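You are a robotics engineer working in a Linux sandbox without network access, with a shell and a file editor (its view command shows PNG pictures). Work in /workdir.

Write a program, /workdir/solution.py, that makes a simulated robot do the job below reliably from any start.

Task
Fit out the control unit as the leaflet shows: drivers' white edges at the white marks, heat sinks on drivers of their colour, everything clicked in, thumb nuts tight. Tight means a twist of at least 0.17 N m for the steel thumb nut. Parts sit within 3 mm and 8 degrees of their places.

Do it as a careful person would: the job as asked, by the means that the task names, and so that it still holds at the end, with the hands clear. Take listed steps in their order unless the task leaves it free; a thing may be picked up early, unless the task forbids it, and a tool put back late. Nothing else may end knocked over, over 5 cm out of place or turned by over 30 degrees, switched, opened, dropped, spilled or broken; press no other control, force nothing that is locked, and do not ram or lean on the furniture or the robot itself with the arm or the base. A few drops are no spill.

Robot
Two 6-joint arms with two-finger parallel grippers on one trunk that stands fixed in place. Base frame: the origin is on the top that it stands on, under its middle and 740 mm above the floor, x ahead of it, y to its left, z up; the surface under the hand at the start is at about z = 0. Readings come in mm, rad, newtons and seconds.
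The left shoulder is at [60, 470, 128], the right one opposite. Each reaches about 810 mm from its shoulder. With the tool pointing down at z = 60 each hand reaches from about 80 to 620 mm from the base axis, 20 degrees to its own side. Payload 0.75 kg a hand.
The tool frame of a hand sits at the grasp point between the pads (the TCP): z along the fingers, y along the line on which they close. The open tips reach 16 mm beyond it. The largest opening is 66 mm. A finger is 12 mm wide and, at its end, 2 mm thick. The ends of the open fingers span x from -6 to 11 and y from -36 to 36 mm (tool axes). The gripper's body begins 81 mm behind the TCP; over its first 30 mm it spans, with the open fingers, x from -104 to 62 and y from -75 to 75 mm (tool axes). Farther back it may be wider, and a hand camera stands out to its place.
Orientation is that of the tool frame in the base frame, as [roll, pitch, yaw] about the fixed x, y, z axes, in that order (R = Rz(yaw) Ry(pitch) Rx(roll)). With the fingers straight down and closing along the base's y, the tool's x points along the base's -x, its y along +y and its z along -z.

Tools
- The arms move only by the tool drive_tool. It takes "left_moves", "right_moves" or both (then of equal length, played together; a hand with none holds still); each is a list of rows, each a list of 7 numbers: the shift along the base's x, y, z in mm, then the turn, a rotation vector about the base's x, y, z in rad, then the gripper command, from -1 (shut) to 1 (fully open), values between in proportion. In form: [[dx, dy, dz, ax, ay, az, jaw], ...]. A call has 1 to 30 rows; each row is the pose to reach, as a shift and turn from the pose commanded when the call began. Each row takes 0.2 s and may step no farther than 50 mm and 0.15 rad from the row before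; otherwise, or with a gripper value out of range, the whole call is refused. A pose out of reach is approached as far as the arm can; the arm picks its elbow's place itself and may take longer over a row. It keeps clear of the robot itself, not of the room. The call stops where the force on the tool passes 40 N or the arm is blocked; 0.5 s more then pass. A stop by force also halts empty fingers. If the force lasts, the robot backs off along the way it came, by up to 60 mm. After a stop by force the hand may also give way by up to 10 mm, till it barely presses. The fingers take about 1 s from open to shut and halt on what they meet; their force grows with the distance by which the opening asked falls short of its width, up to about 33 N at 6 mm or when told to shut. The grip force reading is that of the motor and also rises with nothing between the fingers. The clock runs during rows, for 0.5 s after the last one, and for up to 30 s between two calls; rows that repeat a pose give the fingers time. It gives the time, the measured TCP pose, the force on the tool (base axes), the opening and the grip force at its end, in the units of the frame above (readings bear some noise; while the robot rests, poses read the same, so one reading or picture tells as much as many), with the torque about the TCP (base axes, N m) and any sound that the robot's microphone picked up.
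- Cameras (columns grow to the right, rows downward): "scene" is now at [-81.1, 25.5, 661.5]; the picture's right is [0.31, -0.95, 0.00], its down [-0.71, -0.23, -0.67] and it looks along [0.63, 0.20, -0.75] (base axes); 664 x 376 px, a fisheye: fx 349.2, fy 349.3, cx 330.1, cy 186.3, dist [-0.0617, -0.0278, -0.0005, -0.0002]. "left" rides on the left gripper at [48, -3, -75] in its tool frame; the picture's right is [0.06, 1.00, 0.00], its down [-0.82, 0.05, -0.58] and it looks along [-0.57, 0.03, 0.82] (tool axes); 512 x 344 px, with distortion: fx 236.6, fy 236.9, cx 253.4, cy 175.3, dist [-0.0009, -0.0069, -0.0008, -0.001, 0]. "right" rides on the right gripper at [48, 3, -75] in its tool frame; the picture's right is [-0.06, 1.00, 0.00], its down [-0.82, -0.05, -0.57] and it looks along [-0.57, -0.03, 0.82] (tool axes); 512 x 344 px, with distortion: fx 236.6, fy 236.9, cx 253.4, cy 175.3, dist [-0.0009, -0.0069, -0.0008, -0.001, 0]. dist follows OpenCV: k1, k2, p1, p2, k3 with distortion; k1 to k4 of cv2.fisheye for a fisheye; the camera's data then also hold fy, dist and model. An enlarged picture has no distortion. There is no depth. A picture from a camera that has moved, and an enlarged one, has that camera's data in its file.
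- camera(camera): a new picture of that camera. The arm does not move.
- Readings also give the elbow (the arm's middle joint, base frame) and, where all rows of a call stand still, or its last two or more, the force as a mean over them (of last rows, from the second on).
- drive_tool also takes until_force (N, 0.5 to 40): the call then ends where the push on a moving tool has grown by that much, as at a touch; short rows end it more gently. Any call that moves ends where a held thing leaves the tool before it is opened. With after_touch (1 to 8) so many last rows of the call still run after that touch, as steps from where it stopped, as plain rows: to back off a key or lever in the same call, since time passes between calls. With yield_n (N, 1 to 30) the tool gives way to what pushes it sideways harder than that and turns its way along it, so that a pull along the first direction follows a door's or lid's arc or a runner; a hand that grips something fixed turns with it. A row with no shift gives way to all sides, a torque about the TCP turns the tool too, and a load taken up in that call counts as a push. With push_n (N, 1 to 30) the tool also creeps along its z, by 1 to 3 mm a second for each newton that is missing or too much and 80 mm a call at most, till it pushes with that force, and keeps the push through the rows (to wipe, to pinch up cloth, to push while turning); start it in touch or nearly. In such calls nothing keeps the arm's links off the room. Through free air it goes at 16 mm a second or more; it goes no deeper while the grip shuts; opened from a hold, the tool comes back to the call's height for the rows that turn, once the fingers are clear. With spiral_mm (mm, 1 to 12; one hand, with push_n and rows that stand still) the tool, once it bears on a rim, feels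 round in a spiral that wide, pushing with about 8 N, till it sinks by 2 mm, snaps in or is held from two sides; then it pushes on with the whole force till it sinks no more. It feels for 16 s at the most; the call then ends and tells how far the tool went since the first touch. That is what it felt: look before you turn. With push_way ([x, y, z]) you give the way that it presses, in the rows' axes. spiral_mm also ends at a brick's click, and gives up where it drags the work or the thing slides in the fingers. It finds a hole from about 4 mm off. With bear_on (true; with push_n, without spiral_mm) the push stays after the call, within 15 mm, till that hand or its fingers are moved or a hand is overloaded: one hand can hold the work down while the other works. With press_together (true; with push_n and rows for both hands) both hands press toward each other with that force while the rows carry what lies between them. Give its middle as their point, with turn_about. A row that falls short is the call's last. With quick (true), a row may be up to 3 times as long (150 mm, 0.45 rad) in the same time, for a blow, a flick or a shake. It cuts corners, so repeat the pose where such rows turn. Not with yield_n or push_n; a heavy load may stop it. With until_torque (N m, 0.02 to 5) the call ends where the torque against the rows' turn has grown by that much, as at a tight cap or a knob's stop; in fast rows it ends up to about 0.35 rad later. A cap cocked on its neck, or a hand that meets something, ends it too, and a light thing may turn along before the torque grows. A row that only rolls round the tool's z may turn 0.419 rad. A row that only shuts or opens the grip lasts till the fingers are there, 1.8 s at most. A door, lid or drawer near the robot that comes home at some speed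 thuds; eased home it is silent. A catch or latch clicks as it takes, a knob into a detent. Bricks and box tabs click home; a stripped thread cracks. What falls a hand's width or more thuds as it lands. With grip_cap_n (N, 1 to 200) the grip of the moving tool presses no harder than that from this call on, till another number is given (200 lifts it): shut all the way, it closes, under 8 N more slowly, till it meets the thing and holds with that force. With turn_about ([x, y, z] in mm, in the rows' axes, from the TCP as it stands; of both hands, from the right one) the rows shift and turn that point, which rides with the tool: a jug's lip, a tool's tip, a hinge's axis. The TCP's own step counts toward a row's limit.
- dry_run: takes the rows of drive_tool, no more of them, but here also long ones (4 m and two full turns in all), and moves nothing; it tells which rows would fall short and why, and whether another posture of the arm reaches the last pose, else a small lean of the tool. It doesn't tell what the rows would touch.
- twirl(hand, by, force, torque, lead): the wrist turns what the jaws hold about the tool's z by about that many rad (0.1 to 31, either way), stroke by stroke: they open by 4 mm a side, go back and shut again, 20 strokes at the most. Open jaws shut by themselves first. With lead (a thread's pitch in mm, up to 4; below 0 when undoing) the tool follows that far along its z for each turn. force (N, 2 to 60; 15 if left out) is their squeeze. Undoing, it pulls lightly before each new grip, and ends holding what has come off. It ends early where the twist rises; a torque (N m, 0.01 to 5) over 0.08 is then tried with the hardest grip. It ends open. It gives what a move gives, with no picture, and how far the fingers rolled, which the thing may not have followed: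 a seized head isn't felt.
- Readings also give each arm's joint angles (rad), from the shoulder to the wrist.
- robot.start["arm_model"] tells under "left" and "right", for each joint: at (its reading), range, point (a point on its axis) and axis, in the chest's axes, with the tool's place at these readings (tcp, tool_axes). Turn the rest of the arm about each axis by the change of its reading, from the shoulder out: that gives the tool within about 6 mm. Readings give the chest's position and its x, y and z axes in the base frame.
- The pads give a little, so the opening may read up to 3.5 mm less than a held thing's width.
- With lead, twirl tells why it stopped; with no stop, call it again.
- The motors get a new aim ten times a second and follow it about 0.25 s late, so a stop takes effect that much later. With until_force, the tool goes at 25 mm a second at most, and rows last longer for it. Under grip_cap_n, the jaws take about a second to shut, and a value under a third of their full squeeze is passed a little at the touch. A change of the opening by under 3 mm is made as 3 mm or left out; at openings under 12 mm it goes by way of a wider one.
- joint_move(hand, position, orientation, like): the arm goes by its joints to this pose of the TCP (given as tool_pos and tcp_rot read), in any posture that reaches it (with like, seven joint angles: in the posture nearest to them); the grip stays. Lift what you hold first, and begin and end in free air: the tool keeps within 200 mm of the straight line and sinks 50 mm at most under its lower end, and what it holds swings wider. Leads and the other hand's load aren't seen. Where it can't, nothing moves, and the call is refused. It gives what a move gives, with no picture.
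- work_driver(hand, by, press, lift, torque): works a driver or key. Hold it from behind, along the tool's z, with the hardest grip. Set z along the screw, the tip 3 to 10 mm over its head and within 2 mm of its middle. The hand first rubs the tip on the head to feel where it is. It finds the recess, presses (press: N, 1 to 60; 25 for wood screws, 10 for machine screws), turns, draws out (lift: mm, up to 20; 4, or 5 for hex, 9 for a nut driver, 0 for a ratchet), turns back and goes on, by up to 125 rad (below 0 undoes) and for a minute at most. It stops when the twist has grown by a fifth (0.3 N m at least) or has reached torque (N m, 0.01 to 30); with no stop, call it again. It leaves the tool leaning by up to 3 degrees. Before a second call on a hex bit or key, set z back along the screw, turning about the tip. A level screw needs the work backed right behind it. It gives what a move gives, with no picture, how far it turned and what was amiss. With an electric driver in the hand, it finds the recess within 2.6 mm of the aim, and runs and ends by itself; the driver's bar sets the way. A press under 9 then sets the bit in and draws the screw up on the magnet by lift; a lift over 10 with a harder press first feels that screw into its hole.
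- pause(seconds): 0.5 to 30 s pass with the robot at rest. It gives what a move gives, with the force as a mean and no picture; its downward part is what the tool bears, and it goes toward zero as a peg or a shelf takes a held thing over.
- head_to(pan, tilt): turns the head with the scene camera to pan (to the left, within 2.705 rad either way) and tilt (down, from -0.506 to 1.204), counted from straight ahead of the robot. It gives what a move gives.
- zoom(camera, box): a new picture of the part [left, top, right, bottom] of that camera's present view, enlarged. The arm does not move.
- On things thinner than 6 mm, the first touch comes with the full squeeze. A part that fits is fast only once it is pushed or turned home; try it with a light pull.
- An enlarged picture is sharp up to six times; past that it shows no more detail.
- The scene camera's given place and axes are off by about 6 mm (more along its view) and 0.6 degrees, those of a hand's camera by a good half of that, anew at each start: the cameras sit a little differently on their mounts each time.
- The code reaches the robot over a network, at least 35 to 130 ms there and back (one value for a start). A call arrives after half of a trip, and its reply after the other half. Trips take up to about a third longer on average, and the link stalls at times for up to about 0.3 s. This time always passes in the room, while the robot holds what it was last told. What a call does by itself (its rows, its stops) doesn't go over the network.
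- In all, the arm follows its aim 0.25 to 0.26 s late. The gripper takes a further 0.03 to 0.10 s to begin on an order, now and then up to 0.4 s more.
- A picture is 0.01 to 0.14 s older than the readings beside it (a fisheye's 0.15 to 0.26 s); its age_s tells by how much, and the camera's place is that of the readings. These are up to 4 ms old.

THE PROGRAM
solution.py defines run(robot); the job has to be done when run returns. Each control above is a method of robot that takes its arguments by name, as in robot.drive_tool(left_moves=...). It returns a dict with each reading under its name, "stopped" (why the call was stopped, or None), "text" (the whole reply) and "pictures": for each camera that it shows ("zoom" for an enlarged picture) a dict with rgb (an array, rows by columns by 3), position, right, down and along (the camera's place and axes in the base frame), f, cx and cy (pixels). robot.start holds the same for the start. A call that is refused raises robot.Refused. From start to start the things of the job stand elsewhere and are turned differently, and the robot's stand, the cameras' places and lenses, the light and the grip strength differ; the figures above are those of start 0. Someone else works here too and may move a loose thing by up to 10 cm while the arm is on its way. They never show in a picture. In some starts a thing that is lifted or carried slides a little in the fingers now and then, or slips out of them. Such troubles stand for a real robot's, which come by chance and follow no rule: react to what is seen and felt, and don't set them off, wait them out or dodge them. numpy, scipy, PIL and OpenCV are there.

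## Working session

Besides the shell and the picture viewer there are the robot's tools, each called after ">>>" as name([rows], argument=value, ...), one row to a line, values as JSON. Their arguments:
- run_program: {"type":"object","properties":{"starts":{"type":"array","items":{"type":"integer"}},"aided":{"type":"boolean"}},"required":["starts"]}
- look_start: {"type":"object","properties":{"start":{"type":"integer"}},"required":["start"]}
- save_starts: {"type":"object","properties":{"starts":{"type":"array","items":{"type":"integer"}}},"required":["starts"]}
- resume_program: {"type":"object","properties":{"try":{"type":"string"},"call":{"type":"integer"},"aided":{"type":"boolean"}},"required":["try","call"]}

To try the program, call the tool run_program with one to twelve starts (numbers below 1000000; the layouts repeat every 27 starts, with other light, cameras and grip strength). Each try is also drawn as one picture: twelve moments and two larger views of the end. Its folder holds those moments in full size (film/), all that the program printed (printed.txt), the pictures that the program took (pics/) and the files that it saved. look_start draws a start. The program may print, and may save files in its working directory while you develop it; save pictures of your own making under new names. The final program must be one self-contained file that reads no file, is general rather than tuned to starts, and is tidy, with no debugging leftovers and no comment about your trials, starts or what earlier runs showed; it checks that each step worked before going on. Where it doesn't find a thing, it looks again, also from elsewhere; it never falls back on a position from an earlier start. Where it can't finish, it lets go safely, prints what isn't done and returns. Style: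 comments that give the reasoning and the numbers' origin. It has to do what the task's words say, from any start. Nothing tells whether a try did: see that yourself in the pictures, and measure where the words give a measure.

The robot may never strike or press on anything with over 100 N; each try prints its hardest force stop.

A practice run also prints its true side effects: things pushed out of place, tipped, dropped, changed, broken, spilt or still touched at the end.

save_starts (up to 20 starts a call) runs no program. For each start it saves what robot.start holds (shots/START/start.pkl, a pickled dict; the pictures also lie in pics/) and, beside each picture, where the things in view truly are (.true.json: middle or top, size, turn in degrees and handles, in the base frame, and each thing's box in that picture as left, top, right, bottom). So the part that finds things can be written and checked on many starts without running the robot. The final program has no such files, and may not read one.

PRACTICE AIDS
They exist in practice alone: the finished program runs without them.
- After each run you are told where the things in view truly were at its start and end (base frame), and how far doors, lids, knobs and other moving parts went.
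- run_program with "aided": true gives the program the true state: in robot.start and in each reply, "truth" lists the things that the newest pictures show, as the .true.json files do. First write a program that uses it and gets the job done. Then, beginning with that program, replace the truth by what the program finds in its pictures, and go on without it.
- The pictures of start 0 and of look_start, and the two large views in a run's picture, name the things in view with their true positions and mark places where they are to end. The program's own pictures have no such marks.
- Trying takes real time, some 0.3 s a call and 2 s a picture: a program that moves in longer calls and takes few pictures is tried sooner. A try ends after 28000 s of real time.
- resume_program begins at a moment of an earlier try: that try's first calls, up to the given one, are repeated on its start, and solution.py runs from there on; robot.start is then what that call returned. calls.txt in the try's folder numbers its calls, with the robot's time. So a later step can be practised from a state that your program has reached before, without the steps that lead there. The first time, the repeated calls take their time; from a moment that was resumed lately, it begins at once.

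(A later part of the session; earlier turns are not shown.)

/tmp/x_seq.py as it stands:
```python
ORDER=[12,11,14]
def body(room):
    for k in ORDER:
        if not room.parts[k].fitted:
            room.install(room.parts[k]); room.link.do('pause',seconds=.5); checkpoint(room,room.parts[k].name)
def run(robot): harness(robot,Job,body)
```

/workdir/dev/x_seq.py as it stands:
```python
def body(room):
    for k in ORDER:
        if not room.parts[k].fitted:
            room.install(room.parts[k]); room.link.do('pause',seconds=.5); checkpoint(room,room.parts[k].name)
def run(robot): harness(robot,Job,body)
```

```bash
cd /workdir; cat src/65_grasps*  src/90_job* dev/harness.py
```

```text
# ------------------------------------------------------------------ ways to hold the parts

# T is the tool's pose in the part's frame; axis is the part's axis along which the fingers close.
Grasp = collections.namedtuple('Grasp', 'number T axis width upright cost')
# A way to work on a part that has the pose T, with the fingers opened so far.
Option = collections.namedtuple('Option', 'cost arm grasp T opening')

# For each kind: closing axis, the box whose two faces the pads may take, and a cost. The fuses, the relay and
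# the blocks leave their upper ends free when held by their narrow sides: that is where the other hand takes them.
# Grasps that cost CARRY_ONLY or more are not for fitting, those of ASIDE_ONLY only for laying a part elsewhere.
CARRY_ONLY, ASIDE_ONLY = 20, 40
PINCHES = {
    'driver': [(0, (18, 25, 0, 5.4), 0), (1, (18, 25, 0, 5.6), 4), (2, (18, 25, -5.8, CHIP_TOP), ASIDE_ONLY)],
    'sink': [(1, (14, 14, 0, 13), 0), (0, (14, 14, 0, 13), 1), (2, (14, 14, 0, 13), CARRY_ONLY)],
    'fuse': [(0, (4.4, 18, 0, 12.4), 0), (1, (4.6, 18.2, 0, 9), CARRY_ONLY), (2, (4.6, 18, -6.6, 12.4), ASIDE_ONLY)],
    'relay': [(0, (14, 28, 0, 24), 0), (1, (14, 28, 0, 18), CARRY_ONLY), (2, (14, 28, -5.8, 24), ASIDE_ONLY)],
    'block': [(0, (12, 22, 0, 15), 0), (1, (12, 22, 0, 11), CARRY_ONLY), (2, (12, 22, -7.8, 15), ASIDE_ONLY)],
    'bridge': [(1, (40, 50, 0, BRIDGE_TOP), 0)],
    'nut': [(axis, (23.4, 23.4, 4.2, NUT_TOP), 0) for axis in (0, 1)] + [(2, (23.4, 23.4, 0, NUT_TOP), CARRY_ONLY)],
    'fan': [(axis, (40, 40, 0, 15), 0) for axis in (0, 1)] + [(2, (40, 40, 0, 15), CARRY_ONLY)],
}
HANDS_APART = 20.0
DEEPEST, SPARE = 9.5, 0.8       # how far the tips go down a face at most, and how far they stay from its end


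@functools.cache
def grasps_of(kind):
    """The hand may tilt about the line between its pads. If it comes askew, the pads turn the part as they shut."""
    grasps = []
    for axis, (width, depth, low, high), cost in PINCHES[kind]:
        size, middle = np.array([width, depth, high - low]), np.array([0, 0, (low + high) / 2])
        for k, sign, flip, tilt, skew in itertools.product(np.delete(range(3), axis), SIDES, SIDES, np.arange(-48, 49, 8) * DEG, (0, -0.35, 0.35)):
            straight = sign * np.eye(3)[k]
            closing = rotation(skew * straight)[:, axis]
            z = rotation(tilt * closing) @ straight
            R = np.column_stack([np.cross(flip * closing, z), flip * closing, z])
            # Of a tilted tip, the lower corner counts; the pad's middle stays on the middle of the face.
            deep = min(DEEPEST, size[k] - SPARE - 5 * abs(np.sin(tilt)))
            tip = middle + straight * (0.7 * deep - size[k] / 2) + z * 0.3 * deep / np.cos(tilt)
            # A nut must lie on the axis that the wrist rolls about.
            T = pose(R, tip - R @ (TIP * [kind != 'nut', 1, 1]))
            awkward = abs(tilt) / DEG * (0.4 if kind == 'nut' else 0.12) + max(abs(tilt) / DEG - 32, 0) * 0.3
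            grasps.append(Grasp(len(grasps), T, axis, size[axis] + 20 * abs(skew), straight[2] < 0,
                                (ASIDE_ONLY + 10 if skew else cost) + awkward))
    return grasps


def pokes_of(part, lean):
    """Like grasps, but with the shut fingertips on its top, across a heat sink's fins. A part that has wedged
    askew comes free when its higher end is pressed; lean is its turn about its x and y."""
    uphill = np.clip(np.array([-lean[1], lean[0]]) / (4 * DEG), -1, 1)
    top = np.r_[uphill * np.maximum(part.shape.high[:2] - [4, 5], 0), part.shape.high[2]]
    return [grasp._replace(T=pose(grasp.T[:3, :3], top - grasp.T[:3, :3] @ TIP), width=0.0)
            for grasp in grasps_of(part.kind) if grasp.upright and grasp.axis == 0 and grasp.cost < CARRY_ONLY]


def pulled_back(T, distance):
    return T @ shift(z=-distance)


@functools.cache
def hands_apart(kind, first, second):
    """The room between two hands that hold a part by these of its grasps; 0 if their fingers would touch."""
    a, b = grasps_of(kind)[first], grasps_of(kind)[second]
    if nearest(carry(b.T, hand_points(round(b.width + 6))[0]), [(fingers(round(a.width)), a.T)], 5) < 0:
        return 0.0
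    return min(nearest(carry(p.T, np.vstack(hand_points(round(p.width + 10)))), [(HAND_BODY, q.T)]) for p, q in ((a, b), (b, a)))


class Planner(Room):
    def options(self, arm, part, twins, grasps, rise):
        """The ways in which the arm can work on the part at one of its twin poses and rise straight up from there, best first."""
        bodies = [(shape, at) for shape, at in self.bodies(but=part) if norm(carry(at, shape.middle) - twins[0][:3, 3]) < shape.radius + 400]
        found = []
        for twin, grasp in itertools.product(twins, grasps):
            tool = twin @ grasp.T
            lean = np.arccos(np.clip(-tool[2, 2], -1, 1))
            if lean > 60 * DEG:
                continue
            q, above = arm.solve(tool), arm.solve(shift(z=rise) @ tool)
            free = min(slack(q), slack(above))
            if free < 0 or abs(q[5] - above[5]) > 1:
                continue
            for play, cost in ((5.0, 0), (2.5, 3)):
                opening = max(grasp.width + 2 * play, 13)
                fingers_room, hand_room = self.clearance(arm, q, opening, bodies)
                fingers_room = min(fingers_room, carry(tool, hand_points(round(opening))[0])[:, 2].min() + 0.3)
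                if fingers_room > 0.4 and hand_room > 5 and arm.allowed(tool, 3):
                    cost += 6 * (not arm.allowed(tool, 11)) + 4 * part.failures[arm.side, grasp.number]
                    cost += grasp.cost + lean / DEG * 0.05 + 25 * max(0.25 - free, 0) + 0.3 * max(25 - hand_room, 0) + 0.1 * abs(q[5])
                    found.append(Option(cost, arm, grasp, twin, opening))
                    break
        return sorted(found, key=lambda option: option.cost)

    def fittings(self, arm, part, grasps=None):
        grasps = grasps or [grasp for grasp in grasps_of(part.kind) if grasp.upright and grasp.cost < CARRY_ONLY]
        return self.options(arm, part, part.twins(self.unit @ part.seat), grasps, part.rim + 11)

    def takings(self, part, T, limit=ASIDE_ONLY):
        twins, grasps = part.twins(T)[:3] if part.kind == 'nut' else [T], [grasp for grasp in grasps_of(part.kind) if grasp.cost < limit]
        return sorted((option for arm in self.arms for option in self.options(arm, part, twins, grasps, 8)), key=lambda option: option.cost)

    def meeting(self, part, giver, given, taker, taken):
        """A pose in the air at which one hand can take the part from the other, given the two grasps."""
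        a, b = given.T[:3, 2], taken.T[:3, 2]
        apart = unit(a - b)
        down = unit(a + b) if norm(a + b) > 0.1 else given.T[:3, 0]
        own, across = np.column_stack([apart, down, np.cross(apart, down)]), unit(SHOULDER[taker.side] - SHOULDER[giver.side])
        found, bodies = [], self.bodies(but=part)
        for x, y, z, yaw, swing in itertools.product((170, 230, 290), (-90, 0, 90), (90, 150, 210), (-0.5, 0, 0.5), np.arange(-1.2, 1.3, 0.4)):
            R = rz(yaw) @ ry(swing) @ np.column_stack([across, -UP, np.cross(across, -UP)]) @ own.T
            T = pose(R, (x, y, z))
            postures = giver.solve(T @ given.T), taker.solve(T @ taken.T), taker.solve(pulled_back(T @ taken.T, 60))
            free = min(map(slack, postures))
            if free > 0.08:
                found.append((z / 60 + abs(swing) + abs(yaw) + 15 * max(0.35 - free, 0), T, postures))
        for cost, T, postures in sorted(found, key=lambda entry: entry[0])[:60]:
            if all(min(self.clearance(arm, q, 40, bodies)) > 25 for arm, q in zip((giver, taker, taker), postures)):
                return T
        return None

    def route(self, part, takings, fittings):
        """The best way from one of the takings to the seat: (taking, meeting or None, fitting), or None if there is none."""
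        pairs = sorted(itertools.product(takings, fittings), key=lambda pair: pair[0].cost + pair[1].cost)
        for taking, fitting in pairs:
            if taking.arm is fitting.arm and taking.grasp is fitting.grasp:
                return taking, None, fitting
        # What stands upright is better laid down within the other arm's reach than passed on in the air.
        crossed = [(taking, fitting, hands_apart(part.kind, taking.grasp.number, fitting.grasp.number)) for taking, fitting in pairs
                   if taking.arm is not fitting.arm and taking.grasp.axis != fitting.grasp.axis and not taking.grasp.upright]
        crossed.sort(key=lambda entry: entry[0].cost + entry[1].cost + 0.3 * max(HANDS_APART + 15 - entry[2], 0))
        for taking, fitting, _ in [entry for entry in crossed if entry[2] > HANDS_APART][:8]:
            meeting = self.meeting(part, taking.arm, taking.grasp, fitting.arm, fitting.grasp)
            if meeting is not None:
                return taking, meeting, fitting
        return None

    def free_poses(self, part, T):
        """Poses on free spots between the arms: on the side that is lowest at T, then on those it usually lies on."""
        bodies, found = self.bodies(but=part), []
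        upper = np.abs(T[2, :3]).argmax()
        sides = [(upper, np.sign(T[2, upper]))] + ([(0, 1), (0, -1)] if part.lying else [(2, 1)])
        for axis, sign in dict.fromkeys(sides):
            level, rests = Rotation.align_vectors([UP], [sign * T[:3, axis]])[0].as_matrix() @ T[:3, :3], []
            for yaw in np.arange(12) * np.pi / 6:
                spots = []
                for x, y in itertools.product(range(120, 440, 25), range(-200, 201, 25)):
                    rest = part.resting(rz(yaw) @ level, (x, y, 0))
                    room = nearest(carry(rest, part.shape.edge_at[::25]), bodies, 45)
                    if room > 12:
                        spots.append((np.hypot(x - 180, 2.5 * y) / 10 - room + norm(gap(T, rest)[3:]), rest))
                spots.sort(key=lambda entry: entry[0])
                rests += spots[:24:8]
            found.append([rest for _, rest in sorted(rests, key=lambda entry: entry[0])])
        return [rest for rests in found for rest in rests]

    def detour(self, part, takings, fittings):
        """A way to take the part and to lay it down where a route begins, or failing that anywhere: (taking, laying) or None."""
        anywhere = None
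        for rest in self.free_poses(part, takings[0].T) if takings else ():
            ways = [(taking, laying) for taking in takings[:40]
                    for laying in self.options(taking.arm, part, [rest @ inv(takings[0].T) @ taking.T], [taking.grasp], 8)]
            if ways:
                way = min(ways, key=lambda way: way[0].cost + way[1].cost)
                anywhere = anywhere or way
                if self.route(part, self.takings(part, rest), fittings):
                    return way
        return anywhere

# ------------------------------------------------------------------ the job

class Job(Worker):
    def plan(self, part):
        """A route to the part's seat, or else a detour that begins with its first entry, or None."""
        fittings = [option for arm in self.arms for option in self.fittings(arm, part)]
        return self.route(part, self.takings(part, part.T), fittings) or self.detour(part, self.takings(part, part.T, np.inf), fittings)

    def fetch(self, part):
        """Takes the part up, and passes it on if it has to be turned."""
        plan = None if part.T is None else self.plan(part)
        if plan is None:
            if part.T is None or not self.inspect(part, carry(part.T, part.shape.middle), 25):
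                self.search(part)
            plan = self.plan(part)
        for _ in range(3):
            if plan is None:
                raise Trouble(f'no hand can take the {part.name} where it lies')
            log('PLAN', part.name, len(plan), plan[0].arm.side, plan[0].grasp.axis, plan[0].grasp.cost, plan[0].cost, plan[-1].arm.side, plan[-1].grasp.cost, plan[-1].cost)
            if self.approach(plan[0], part):
                break
            plan = self.plan(part)
        else:
            raise Trouble(f'the {part.name} looks different from each side')
        self.take(plan[0], part)
        if len(plan) == 2:
            self.put_aside(plan[0].arm)
        elif plan[1] is not None:
            self.hand_over(plan[0].arm, plan[1], plan[2])

    def put_aside(self, arm):
        """Lays the held part down where it can be taken better."""
        part = arm.held
        held = Option(0, arm, arm.grasp._replace(T=inv(arm.grip)), arm.T @ arm.grip, arm.opening)
        detour = self.detour(part, [held], [option for hand in self.arms for option in self.fittings(hand, part)])
        if detour is None:
            raise Trouble(f'there is no room to lay the {part.name} down')
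        log('ASIDE', part.name, detour[1].T[:3, 3])
        self.lay_down(detour[1])

    def deliver(self, arm):
        """Fits the held part if the way it is held allows that."""
        part = arm.held
        fittings = self.fittings(arm, part, [arm.grasp]) if arm.grasp.upright and arm.grasp.cost < CARRY_ONLY else []
        fittings = [option for option in fittings if self.still_fits(arm, inv(self.unit) @ option.T)]
        if not fittings:
            return self.put_aside(arm)
        seat = inv(self.unit) @ fittings[0].T
        self.line_up(arm, seat)
        {'bridge': self.set_on_studs}.get(part.kind, self.click_in)(fittings[0], seat)
        part.fitted = True

    def back_off(self):
        """After a mishap, takes both hands away from whatever they may be touching."""
        for arm in sorted(self.arms, key=lambda arm: arm.held is not None):
            arm.relax()
            if arm.T[2, 3] < 230:
                start = arm.T
                way = UP if arm.held else -start[:3, 2]
                arm.glide([shift(*way * d) @ start for d in (3, 8, 15, 30, 30)])
            arm.rested()

    def install(self, part):
        mishap = None
        for _ in range(10):
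            try:
                if mishap:
                    self.back_off()
                    if isinstance(mishap, Lost) or (part.T is None and not self.holder(part)):
                        self.survey()
                    mishap = None
                if not self.holder(part):
                    self.fetch(part)
                if self.holder(part):
                    self.deliver(self.holder(part))
            except Trouble as trouble:
                log('TROUBLE', trouble)
                mishap = trouble
            if part.fitted:
                return
        raise mishap or Trouble(f'the {part.name} cannot be brought to its place')

# ======== dev harness
import pickle, base64, time, traceback, zlib
np.set_printoptions(precision=2,suppress=True,linewidth=200)
LAST=[0]; LIMIT=[300]; CALLS=[0]; MOVES=[]; VIEWS=[]; ROOM=[None]
def log(*a):
    print(f'[{CALLS[0]}]',*[np.round(x,2) if isinstance(x,(float,np.floating)) else x for x in a],flush=True)
class Counting:
    def __init__(s,r): s._r=r; s.start=r.start; s.Refused=r.Refused
    def __getattr__(s,n):
        f=getattr(s._r,n)
        def g(**k):
            CALLS[0]+=1; r=f(**k)
            if r.get('stopped'): log('STOPPED',n,r['stopped'][:130])
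            t=r.get('text','') if n!='dry_run' else ''
            if CALLS[0]-LAST[0]>LIMIT[0]: raise SystemError('dev limit')
            if r.get('heard'): log('HEARD',r['heard'])
            if 'short' in t: log('TEXT',[l[-110:] for l in t.split('\n') if 'short' in l])
            if r.get('truth'): TRUTH.update({t['name']:t for t in r['truth']})
            return r
        return g
TRUTH={}
_follow=Arm.follow
def follow(self,aims,**o):
    r=_follow(self,aims,**o); MOVES.append((CALLS[0],self.side,self.aim.copy(),self.q.copy(),self.lead.copy(),self.reading('force'),self.offsets)); return r
Arm.follow=follow
_look=Arm.look
def look(self,*a,**k):
    v=_look(self,*a,**k); v.call=CALLS[0]
    VIEWS.append(dict(call=CALLS[0],side=self.side,T=v.T,tool=self.T,opening=self.opening,tint=self.tint,held=self.held and ROOM[0].parts.index(self.held),grip=self.grip,unit=ROOM[0].unit,f=v.f,c=v.centre)); return v
Arm.look=look
SH={'fuse':FUSE_RACK,'driver':DRIVER_RACK}
def state(room):
    d={k:v for k,v in room.__dict__.items() if k not in('link','arms','parts','racks','fixed')}
    d['racks']={k:room.racks[v] for k,v in SH.items() if v in room.racks}
    d['parts']=[{k:v for k,v in p.__dict__.items() if k!='shape'} for p in room.parts]
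    d['arms']=[dict({k:v for k,v in a.__dict__.items() if k not in('link','lens','held','grasp')},held=a.held and room.parts.index(a.held),
                    grasp=getattr(a,'grasp',None) and tuple(a.grasp),lens={k:v for k,v in a.lens.items() if k!='rgb'}) for a in room.arms]
    d['call']=CALLS[0]; return d
def checkpoint(room,name=''):
    for t in TRUTH.values():
        if name and name.split()[0] in t['name']+' white black orange'*(t['name'] in('relay','square fan','fan bridge')) and name.split()[-1] in t['name']: log('TRUE',t['name'],carry(inv(room.unit),t['centre']),'yaw',round(wrap(t['yaw']*DEG-yaw_of(room.unit))/DEG),'tilt',t['tilt'])
    LAST[0]=CALLS[0]; pickle.dump(state(room),open(f'state_{CALLS[0]}.pkl','wb')); log('CHECKPOINT',name)
def restore(cls,robot,d):
    room=cls.__new__(cls); room.link=Link(robot); room.parts=parts_in_order(); LAST[0]=CALLS[0]=d['call']
    room.fixed=[(ARM_BASE, shift(*place[:2])) for place in SHOULDER.values()] + [(HEAD_POST, EYE)]
    room.__dict__.update({k:v for k,v in d.items() if k not in('arms','parts','racks','call')}); room.racks={SH[k]:v for k,v in d['racks'].items()}
    for p,e in zip(room.parts,d['parts']): p.__dict__.update({k:v for k,v in e.items() if k not in("seat","rim")})
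    room.arms=[]
    for e in d['arms']:
        a=Arm.__new__(Arm); a.__dict__.update(e); a.link=room.link; a.lens=dict(e['lens'],rgb=np.zeros((344,512,3),'u1')); a.held=None if e['held'] is None else room.parts[e['held']]
        if e.get('grasp'): a.grasp=Grasp(*e['grasp'])
        room.arms.append(a)
    return room
def harness(robot,cls,body):
    robot=Counting(robot); t0=time.time()
    try:
        if STATE: room=ROOM[0]=restore(cls,robot,pickle.loads(base64.b64decode(STATE)))
        else:
            room=ROOM[0]=cls(robot); room.set_up(); room.link.do('pause',seconds=.5); checkpoint(room,'set up')
        body(room)
    except Exception: print("EXC",[l.strip() for l in traceback.format_exc().split("\n") if l.startswith("  File") or (l and l[0]!=" ")][-7:])
    pickle.dump(dict(moves=MOVES,views=VIEWS),open('dev.pkl','wb')); log('END real',time.time()-t0,'cpu',time.process_time(),'sim',room.link.last['t'])
```

```bash
cd /workdir; cat src/70_skills*; cat seq.sh build.sh lg.sh; cat dev/x_nut.py
```

```text
# ------------------------------------------------------------------ seeing, taking and fitting a part

GOOD = 0.45     # least share of its edges that a thing must show to count as seen; true fits show 0.6 to 0.9


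class Watcher(Planner):
    """Looks at things from close by, with the hands' cameras."""

    def near(self, point, distance, but=None):
        return [(shape, T) for shape, T in self.bodies(but) if shape.distance(carry(inv(T), [point]))[0] < distance]

    def see_loose(self, arm, part, spread, place=None):
        """Finds a loose part within so many mm of where it is thought to be, or of that place."""
        middle = carry(part.T, part.shape.middle) if place is None else place
        view, hand = arm.look(middle, part.shape.radius + spread + 4), arm.bodies()
        for shape, T in self.racks.items():
            if spread > 15 and nearest(middle[None], [(shape, T)]) < 40:
                others = [(p.shape, p.T) for p in self.parts if p.T is not None and not p.fitted]
                found = fit(view, shape, T, stiffness([6, 6, 1.5, 0.3, 0.3, 2], T[:3, :3]), 6, others + hand, hand)
                log('  rack', found.score, found.count, gap(T, found.T))
                if found.score > GOOD and found.count > 60:
                    self.racks[shape] = flat(*found.T[:2, 3], yaw_of(found.T))
        known, spot = self.near(middle, 100 + spread, but=part), spot_under(middle, self.unit)
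        propped = nearest(middle[None], known, 200) < part.shape.radius + max(spread - 20, 5)
        best, standing = None, [(UNIT, self.unit), (LEAFLET, self.leaflet), *self.fitted(), *self.racks.items()]
        for guesses in ([part.T], part.usual_poses(spot), part.any_poses(spot))[spread > 15:]:
            if best and best.score > (0.68 if propped else 0.55):
                break
            sigmas = [4, 4, 4, 12, 12, 12] if propped or best else [4, 4, 1.5, 1, 1, 10]
            found = locate(view, part.shape, guesses, spread, sigmas, known, hand, tries=4 + len(guesses) // 30, edges=propped)
            for _ in range(2):
                found.T = fit(view, part.shape, found.T, stiffness(sigmas, found.T[:3, :3]), 1.0, known + hand, hand).T
            still = fit(view, part.shape, found.T, stiffness([0.1] * 6), 0.1, known + hand, hand)
            # A few edges can fit by chance, and nothing lies inside the table or another thing, pins aside.
            points = carry(found.T, part.shape.edge_at[part.shape.edge_at[:, 2] >= 0])
            found.score = still.score * (still.count > 70 and min(points[:, 2].min(), nearest(points, standing)) > -4.5)
            log('  see', part.name, len(guesses), found.score, found.share, carry(found.T, part.shape.middle), 'moved', carry(found.T, part.shape.middle) - middle,
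                'tilt', np.arccos(np.abs(found.T[2, :3]).max()) / DEG)
            if best is None or found.score > best.score + 0.04:
                best = found
        if best.score < GOOD or best.share < 0.08:
            return False
        part.T = best.T if part.T is None else part.turned_like(best.T, part.T)
        return True

    def inspect(self, part, place, spread):
        """Goes and looks for the part within so many mm of a place."""
        place = spot_under(place, self.unit) + [0, 0, 8]
        for arm in sorted(self.arms, key=lambda arm: norm(place - SHOULDER[arm.side])):
            for q in self.viewpoints(arm, place, 140 + part.shape.radius + spread, 1) if arm.held is None else ():
                self.park(self.other(arm))
                arm.open_to(66)
                self.travel(arm, q)
                arm.follow([q] * 3)
                return self.see_loose(arm, part, spread, place)
        return False

    def search(self, part):
        """Looks for a part that the scene camera has missed: where there are hints of it, on the racks and
        the unit, where it shows badly, and at last all over the table."""
        places = [(hint, 45) for hint in part.hints]
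        for shape, T in [*self.racks.items(), (UNIT, self.unit)]:
            places += [(carry(T, (x, 0, 0)), 60) for x in (0, 80, -80)]
        grid = [np.array([x, y, 0.0]) for x in range(0, 601, 150) for y in range(-600, 601, 150)]
        last = part.hints[0] if part.hints else np.zeros(3)
        places += [(place, 90) for place in sorted(grid, key=lambda place: norm(place - last)) if nearest(place[None], self.fixed) > 0]
        if not any(self.inspect(part, place, spread) for place, spread in places):
            raise Trouble(f'the {part.name} is nowhere to be seen')

    def see_held(self, arm, view=None):
        """Finds how the part sits between the fingers. It may have slid along the pads and turned about the line between them."""
        part, T, hand = arm.held, arm.T, arm.bodies()[:1]
        view = view or arm.look(carry(T @ arm.grip, part.shape.corners), 10)
        expected, known = T @ arm.taken, self.near(T[:3, 3], 150) + hand
        prior = stiffness([1.5, 0.7, 0.8, 1.5, 3, 1.5], arm.taken[:3, :3])

        def turned(angle):
            return T @ shift(*TIP) @ pose(ry(angle * DEG)) @ shift(*-TIP) @ arm.taken

        # Seen from one side, a pose that is turned and nearer fits almost as well as the true one. So each look
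        # starts afresh from the grip as it was taken, and another grip has to fit clearly better.
        best = fit(view, part.shape, expected, prior, 1.2, known, hand)
        log('  held', part.name, best.score, best.count, gap(inv(arm.taken), inv(best.T) @ T) / [1, 1, 1, DEG, DEG, DEG], 'opening', arm.opening)
        before = fit(view, part.shape, T @ arm.grip, stiffness([0.03] * 6), 0.1, known, hand)
        log('   before', before.score)
        if arm.grip is not arm.taken and before.score > best.score - 0.03:
            best = before
        if best.score < 0.6:
            fits = [fit(view, part.shape, turned(a), prior / 4, 2.5, known, hand, expected) for a in (0, -7, 7)]
            fits.append(locate(view, part.shape, [turned(a) for a in range(-40, 41, 8)], 8, [3, 3, 3, 6, 6, 6], known, hand, level=False))
            again = max((fit(view, part.shape, found.T, prior, 1.0, known, hand) for found in fits), key=lambda f: f.score)
            log('  held again', again.score, again.count, gap(inv(arm.taken), inv(again.T) @ T) / [1, 1, 1, DEG, DEG, DEG])
            if again.score > max(best.score + 0.15, 0.5) and again.count > 0.6 * best.count:
                best = again
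                arm.hold(part, arm.grasp, part.turned_like(inv(T) @ best.T, arm.taken))
        arm.grip = part.turned_like(inv(T) @ best.T, arm.taken) if best.score > 0.25 else arm.taken

    def see_unit(self, arm, view):
        """Finds the unit from the piece of it in the view."""
        expected, hand = flat(*self.unit[:2, 3], yaw_of(self.unit)), arm.bodies()
        found = fit(view, UNIT, self.unit, stiffness([3, 3, 0.7, 0.2, 0.2, 1]), 2.5, self.fitted() + hand, hand, expected, 1000)
        if found.score < 0.55:
            again = fit(view, UNIT, self.unit, stiffness([8, 8, 2, 0.5, 0.5, 3]), 8, self.fitted() + hand, hand, expected, 1000)
            found = max(found, again, key=lambda f: f.score)
        log('  unit', found.score, found.count, gap(self.unit, found.T) / [1, 1, 1, DEG, DEG, DEG], 'z', found.T[2, 3])
        if found.score < 0.35:
            raise Lost('the unit is not where it was')
        self.unit = found.T

    def see_seated(self, arm, part, seat):
        """The pose of a part that was let go of in its seat, or None if it isn't near there."""
        view = arm.look(carry(self.unit @ seat, part.shape.corners), 16)
        self.see_unit(arm, view)
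        hand = arm.bodies()
        others = [(UNIT, self.unit), *self.fitted(), *hand]
        lean = min(5 * DEG, 3 / part.shape.radius)
        starts = [shift(z=height) for height in (0, 2.5, part.rim)] + [shift(z=1) @ pose(R(side * lean)) for R in (rx, ry) for side in SIDES]
        fits = [fit(view, part.shape, self.unit @ seat @ start, stiffness([1, 1, 1.5, 3, 3, 3]), 1.5, others, hand) for start in starts]
        # Seen from one side, other poses fit nearly as well as the true one; they have to fit clearly better than the seat.
        found = max(fits, key=lambda f: f.score + 0.08 * (f is fits[0]))
        log('   seated scores', np.array([f.score for f in fits]))
        log('  seated', part.name, found.score, found.count, gap(self.unit @ seat, found.T) / [1, 1, 1, DEG, DEG, DEG])
        return found.T if found.score > 0.4 else None


class Worker(Watcher):
    """Handles the parts."""

    def close_on(self, arm, part, T, grasp, look):
        """Brings the open fingers round the part at T and shuts them. look() gives its pose from close by."""
        # The tips stop 6 mm short of the part's nearest corner for the last look.
        short = TIP[2] - carry(inv(grasp.T), part.shape.corners[np.linalg.norm(part.shape.corners - grasp.T[:3, 3], axis=1) < 50])[:, 2].min(initial=0) + 6
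        for _ in range(3):
            way = (T @ grasp.T)[:3, 2]
            arm.settle(pulled_back(T @ grasp.T, short), way)
            T = look()
            miss = gap(arm.T @ shift(*TIP), pulled_back(T @ grasp.T, short) @ shift(*TIP))
            if norm(miss[:2]) < 3.0 and norm(miss[3:5]) < 4 * DEG and abs(miss[5]) < 6 * DEG:
                break
        target, opening = T @ grasp.T, arm.opening

        def to_go():
            return (carry(target, TIP) - carry(arm.T, TIP)) @ way

        arm.trim(target, way, TIP, 15, 0.7)
        for spare in (3.0, 0.3):
            arm.steer(target, way, TIP, max(to_go() - spare, 0))
        if to_go() > 1.2:
            arm.steer(target, way, TIP, min(to_go(), 3))
        arm.trim(target, way, TIP, 15, 1.3)
        log('  at part', gap(T @ grasp.T, arm.T) / [1, 1, 1, DEG, DEG, DEG], arm.reading('force'))
        if to_go() > 2.5:
            self.let_go(arm, opening, -way)
            raise Trouble(f'the fingers do not get round the {part.name}')
        arm.open_to(0)
        log('  shut', arm.opening, arm.reading('gripper_force'), gap(T @ grasp.T, arm.T) / [1, 1, 1, DEG, DEG, DEG])
        # The pads give by up to 3.5 mm.
        if not max(grasp.width - (4.5 if grasp.cost < ASIDE_ONLY else 12), 1.5) < arm.opening < grasp.width + 2:
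            shut = arm.opening
            self.let_go(arm, opening, -way)
            raise Trouble(f'the fingers shut to {shut} mm on the {part.name}')
        arm.hold(part, grasp, inv(arm.T) @ T)

    def approach(self, option, part):
        """Goes to where the option begins and looks at the part. Tells whether the option is still good."""
        arm, grasp = option.arm, option.grasp
        part.T = option.T
        self.park(self.other(arm))
        arm.open_to(min(option.opening + 20, 66))
        self.travel(arm, arm.solve(arm.within_reach(pulled_back(part.T @ grasp.T, 45))))
        arm.follow([arm.aim] * 2)
        if not self.see_loose(arm, part, 25):
            raise Lost(f'the {part.name} is not where it was')
        again = self.options(arm, part, [part.T], [grasp], 8)
        return bool(again) and again[0].cost < option.cost + 4 and norm(gap(option.T, part.T)[3:]) < 20 * DEG

    def take(self, option, part):
        arm = option.arm

        def look():
            if not self.see_loose(arm, part, 4):
                raise Lost(f'the {part.name} is not where it was')
            return part.T

        part.failures[arm.side, option.grasp.number] += 1
        arm.open_to(option.opening)
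        self.close_on(arm, part, part.T, option.grasp, look)
        start = arm.T
        arm.glide([shift(z=z) @ start for z in (2, 5, 9, 15, 25)])
        part.failures[arm.side, option.grasp.number] -= 1
        self.see_held(arm)

    def let_go(self, arm, opening, way):
        """Opens the fingers and draws them off along way."""
        arm.held = None
        arm.open_to(opening)
        start = arm.T
        arm.glide([shift(*way * d) @ start for d in (2, 5, 9, 15, 25, 40, 40)])
        arm.rested()

    def lay_down(self, option):
        arm, part = option.arm, option.arm.held

        def target(height):
            return shift(z=height) @ option.T @ inv(arm.grip)

        def lowest():
            return min(carry(arm.T @ arm.grip, part.shape.corners)[:, 2].min(), carry(arm.T, hand_points(round(arm.opening))[0])[:, 2].min())

        self.park(self.other(arm))
        self.travel(arm, arm.solve(arm.within_reach(target(30))))
        arm.settle(target(10), -UP)
        self.see_held(arm)
        for spare in (3, 0):
            start = arm.T
            arm.glide([shift(z=-d * max(lowest() - spare, 0)) @ start for d in (0.5, 1)])
        part.T = part.resting(option.T[:3, :3], carry(arm.T @ arm.grip, part.shape.middle) * [1, 1, 0])
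        self.let_go(arm, option.opening, UP)

    def hand_over(self, giver, meeting, option):
        """The other hand takes the part from the giver at the meeting pose, by the option's grasp."""
        part, taker, grasp = giver.held, option.arm, option.grasp
        error = EYE     # the two arms' calibrations differ by a little

        def look(spread):
            nonlocal error
            giver.check(self.link.last)
            expected = error @ giver.T @ giver.grip
            view, own = taker.look(carry(expected, part.shape.middle), part.shape.radius + spread + 8), taker.bodies()
            theirs, held = giver.bodies()
            found = fit(view, theirs[0], error @ theirs[1], stiffness([spread] * 3 + [0.5] * 3), spread, [(part.shape, expected), *own], own)
            log('  giver', found.score, found.count, gap(error @ theirs[1], found.T) / [1, 1, 1, DEG, DEG, DEG])
            if found.score > 0.35:
                error = found.T @ inv(theirs[1])
            hands = [(theirs[0], error @ theirs[1]), *own]
            found = fit(view, part.shape, error @ held[1], stiffness([1, 1, 1, 1.5, 1.5, 1.5]), 2, hands, hands)
            log('  given', found.score, found.count, gap(error @ held[1], found.T) / [1, 1, 1, DEG, DEG, DEG])
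            if found.score < 0.3:
                raise Trouble(f'the {taker.side} hand does not see the {part.name}')
            return found.T

        self.park(taker)
        self.travel(giver, giver.solve(meeting @ inv(giver.grip)))
        giver.follow([giver.aim] * 3)
        self.see_held(giver)
        taker.open_to(max(grasp.width + 12, 15))
        T = giver.T @ giver.grip
        self.travel(taker, taker.solve(pulled_back(T @ grasp.T, 55)))
        taker.follow([taker.aim] * 2)
        self.close_on(taker, part, look(6), grasp, lambda: look(2))
        self.let_go(giver, giver.grasp.width + 12, -giver.T[:3, 2])
        taker.glide([pulled_back(taker.T, d) for d in (5, 15, 30)])
        self.see_held(taker)

    def line_up(self, arm, seat):
        """Brings the held part to where a dip takes it into the mouth of its seat, which is given in the unit's frame."""
        part, mouth = arm.held, max(arm.held.rim - 1, 0)

        def target(height):
            return self.unit @ shift(z=height) @ seat @ inv(arm.grip)

        def miss():
            q = arm.dipped(arm.q, arm.grip[:3, 3], carry(self.unit @ seat, (0, 0, mouth))[2])
            log('  miss', gap(self.unit @ shift(z=mouth) @ seat, arm.place(q) @ arm.grip) / [1, 1, 1, DEG, DEG, DEG], self.height(arm, seat) - part.rim)
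            return gap(self.unit @ shift(z=mouth) @ seat, arm.place(q) @ arm.grip)

        self.park(self.other(arm))
        self.travel(arm, arm.solve(arm.within_reach(target(part.rim + 33))))
        for turn in range(5):
            off = miss()
            if not turn or norm(off[:2]) > 3.5 or norm(off[3:5]) > (1 + 0.5 * turn) * DEG or self.height(arm, seat) < part.rim + 2:
                level = carry(self.unit @ seat, (0, 0, part.rim + 7))[2]
                arm.settle(arm.place(arm.dipped(arm.solve(target(mouth)), arm.grip[:3, 3], level)), -UP)
            arm.trim(target(mouth), -UP, arm.grip[:3, 3], part.shape.radius, 0.35 if turn else 1, self.height(arm, seat) - mouth)
            view = arm.look(carry(self.unit @ seat, [(0, 0, 0), (0, 0, part.rim + 20)]), part.shape.radius + 16)
            self.see_unit(arm, view)
            self.see_held(arm, view)
            if not self.still_fits(arm, seat):
                raise Trouble(f'the {part.name} has slid in the fingers')
            off = miss()
            if norm(off[:2]) + abs(off[5]) * part.shape.radius < 0.8 and norm(off[3:5]) < (1.5 + 0.5 * turn) * DEG:
                return

    def still_fits(self, arm, seat):
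        """Whether the part can be set in as it is now held; the last 2.5 mm can be pressed afterwards."""
        return self.options(arm, arm.held, [self.unit @ shift(z=2.5) @ seat], [arm.grasp._replace(T=inv(arm.grip))], arm.held.rim + 3)

    def press(self, arm, point, forces):
        """Presses down with that point of the tool, harder step by step, until something snaps."""
        heard = len(self.link.sounds)
        for force in forces:
            try:
                arm.follow([arm.q + SHOULDER_JOINT * friction(arm.q) + arm.leaning(-UP * force, carry(arm.T, point))] * 3)
            except Stopped:
                break
            log('    press', force, arm.reading('force'), carry(arm.T, TIP))
            if self.link.snapped(heard) or norm(arm.reading('force')) > 35:
                break

    def height(self, arm, seat):
        return gap(self.unit @ seat, arm.T @ arm.grip)[2]

    def feel_in(self, arm, seat):
        """Lowers the part past the rim of its seat, and feels round for the way in if it bears on the rim."""
        heard, rim, point = len(self.link.sounds), arm.held.rim, arm.grip[:3, 3]

        def outside():
            log('  height', gap(self.unit @ seat, arm.T @ arm.grip) / [1, 1, 1, DEG, DEG, DEG], arm.reading('force'))
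            return rim and self.height(arm, seat) > rim - 2.2 and not self.link.snapped(heard)

        arm.dip(point, self.height(arm, seat) - rim, 4)
        if outside() or not rim:
            arm.dip(point, 0, 6)
        if outside():
            self.press(arm, point, (8,))
        if outside():
            arm.relax()
            try:
                log('SPIRAL', arm.follow([arm.aim] * 2, push_n=8, spiral_mm=3, push_way=[0, 0, -1])['text'][:300].split('left_tool')[0])
            except Stopped:
                pass
            outside()

    def click_in(self, option, seat):
        arm, part, heard = option.arm, option.arm.held, len(self.link.sounds)
        self.feel_in(arm, seat)
        if not self.link.snapped(heard):
            self.press(arm, arm.grip[:3, 3], (8, 13, 18, 22, 26, 30))
        arm.relax()
        log('  height', gap(self.unit @ seat, arm.T @ arm.grip) / [1, 1, 1, DEG, DEG, DEG], arm.reading('force'))
        part.T = self.unit @ seat
        self.let_go(arm, option.opening, UP)
        log('  sounds', self.link.sounds[heard:])
        self.finish(arm, part, seat, heard)

    def finish(self, arm, part, seat, heard):
        """Checks a part that was let go of in its seat, and presses it home if it has not clicked or is not level."""
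        for turn in range(4):
            T, clicked = self.see_seated(arm, part, seat), self.link.snapped(heard)
            part.T = self.unit @ seat if T is None else T
            off = gap(self.unit @ seat, part.T)
            if clicked and T is not None and norm(off[:3]) < (2, 2.5, 3, 3)[turn] and norm(off[3:]) < (4.5, 6, 8, 8)[turn] * DEG:
                return
            pokes = [o for a in self.arms for o in self.options(a, part, [self.unit @ seat], pokes_of(part, off[3:]), 12)]
            if turn == 3 or not pokes or norm(off[:2]) > 2.5 or off[2] > max(part.rim - 1, 3.5):
                break
            arm = self.poke(min(pokes, key=lambda o: o.cost + 5 * (o.arm is not arm)), off[2], 14 if clicked else 30)
        raise Trouble(f'the {part.name} has not clicked in')

    def poke(self, option, height, force):
        """Presses down, with the shut fingertips, a part that stands so much too high."""
        arm, target = option.arm, shift(z=height) @ option.T @ option.grasp.T

        def drop():
            return (carry(arm.T, TIP) - carry(target, TIP))[2]

        self.park(self.other(arm))
        self.travel(arm, arm.solve(arm.within_reach(shift(z=30) @ target)))
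        arm.open_to(0)
        arm.settle(shift(z=8) @ target, -UP)
        arm.trim(target, -UP, TIP, 5, 0.5, drop())
        arm.dip(TIP, drop(), 5)
        self.press(arm, TIP, range(8, force + 3, 6))
        arm.relax()
        self.let_go(arm, 0, UP)
        arm.open_to(36)
        return arm

    def set_on_studs(self, option, seat):
        arm, part = option.arm, option.arm.held
        self.feel_in(arm, seat)
        for _ in range(5):
            arm.steer(self.unit @ seat @ inv(arm.grip), -UP, arm.grip[:3, 3], np.clip(self.height(arm, seat) + 1, 0, 5))
            log('  height', gap(self.unit @ seat, arm.T @ arm.grip) / [1, 1, 1, DEG, DEG, DEG], arm.reading('force'))
        self.press(arm, arm.grip[:3, 3], (4, 8))
        arm.relax()
        part.T = self.unit @ seat
        self.let_go(arm, option.opening, UP)
        T = self.see_seated(arm, part, seat)
        if T is None or np.abs(carry(inv(part.T) @ T, part.shape.corners) - part.shape.corners).max() > 3:
            part.T = part.T if T is None else T
            raise Trouble(f'the {part.name} has not gone down on the studs')
#!/bin/bash
# seq.sh "order" [state]
cd /workdir; (echo "ORDER=$1"; cat dev/x_seq.py) > /tmp/x_seq.py; ./build.sh /tmp/x_seq.py $2
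#!/bin/bash
# build.sh experiment.py [state.pkl]: src + harness + experiment -> solution.py
cd /workdir; cat src/[0-9]*.py dev/harness.py > solution.py
if [ -n "$2" ]; then echo "STATE='$(base64 -w0 $2)'" >> solution.py; else echo "STATE=None" >> solution.py; fi
cat $1 >> solution.py; python3 -m py_compile solution.py && wc -l solution.py
#!/bin/bash
# lg.sh run from to [regex]
awk -v a=$2 -v b=$3 '{n=substr($1,2)+0; if ($1 !~ /^\[/ || (n>=a && n<=b)) print}' runs/$1*/printed.txt | grep -E "${4:-.}" | grep -vE "rested|travel|settle|would fall short" | sed -E 's/ +/ /g; s/\[ /[/g; s/ \]/]/g' | cut -c1-${W:-170}
def body(room):
    for k in (14,):
        if not room.parts[k].fitted:
            room.install(room.parts[k]); room.link.do('pause',seconds=.5); checkpoint(room,room.parts[k].name)
    part=room.parts[15]
    while not room.holder(part): room.fetch(part)
    arm=room.holder(part); option=room.fittings(arm,part,[arm.grasp])[0]; seat=inv(room.unit)@option.T
    room.line_up(arm,seat); room.seat=seat
    room.link.do('pause',seconds=.5); checkpoint(room,'nut above')
    def h(): log('  height', gap(room.unit @ seat, arm.T @ arm.grip) / [1, 1, 1, DEG, DEG, DEG], arm.reading('force'))
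    arm.dip(arm.grip[:3,3],room.height(arm,seat)-part.rim,4); h(); arm.dip(arm.grip[:3,3],0,6); h()
    arm.relax(); h()
    room.link.do('pause',seconds=.5); checkpoint(room,'nut on')
    for _ in range(3):
        r=room.link.do('twirl',hand=arm.side,by=12.0,force=15,torque=0.25,lead=1.0); print([l for l in r['text'].split('\n') if not l.startswith(('left_','right_','chest','head'))],arm.q,arm.opening); h()
        if r['stopped']: break
def run(robot): harness(robot,Job,body)
```

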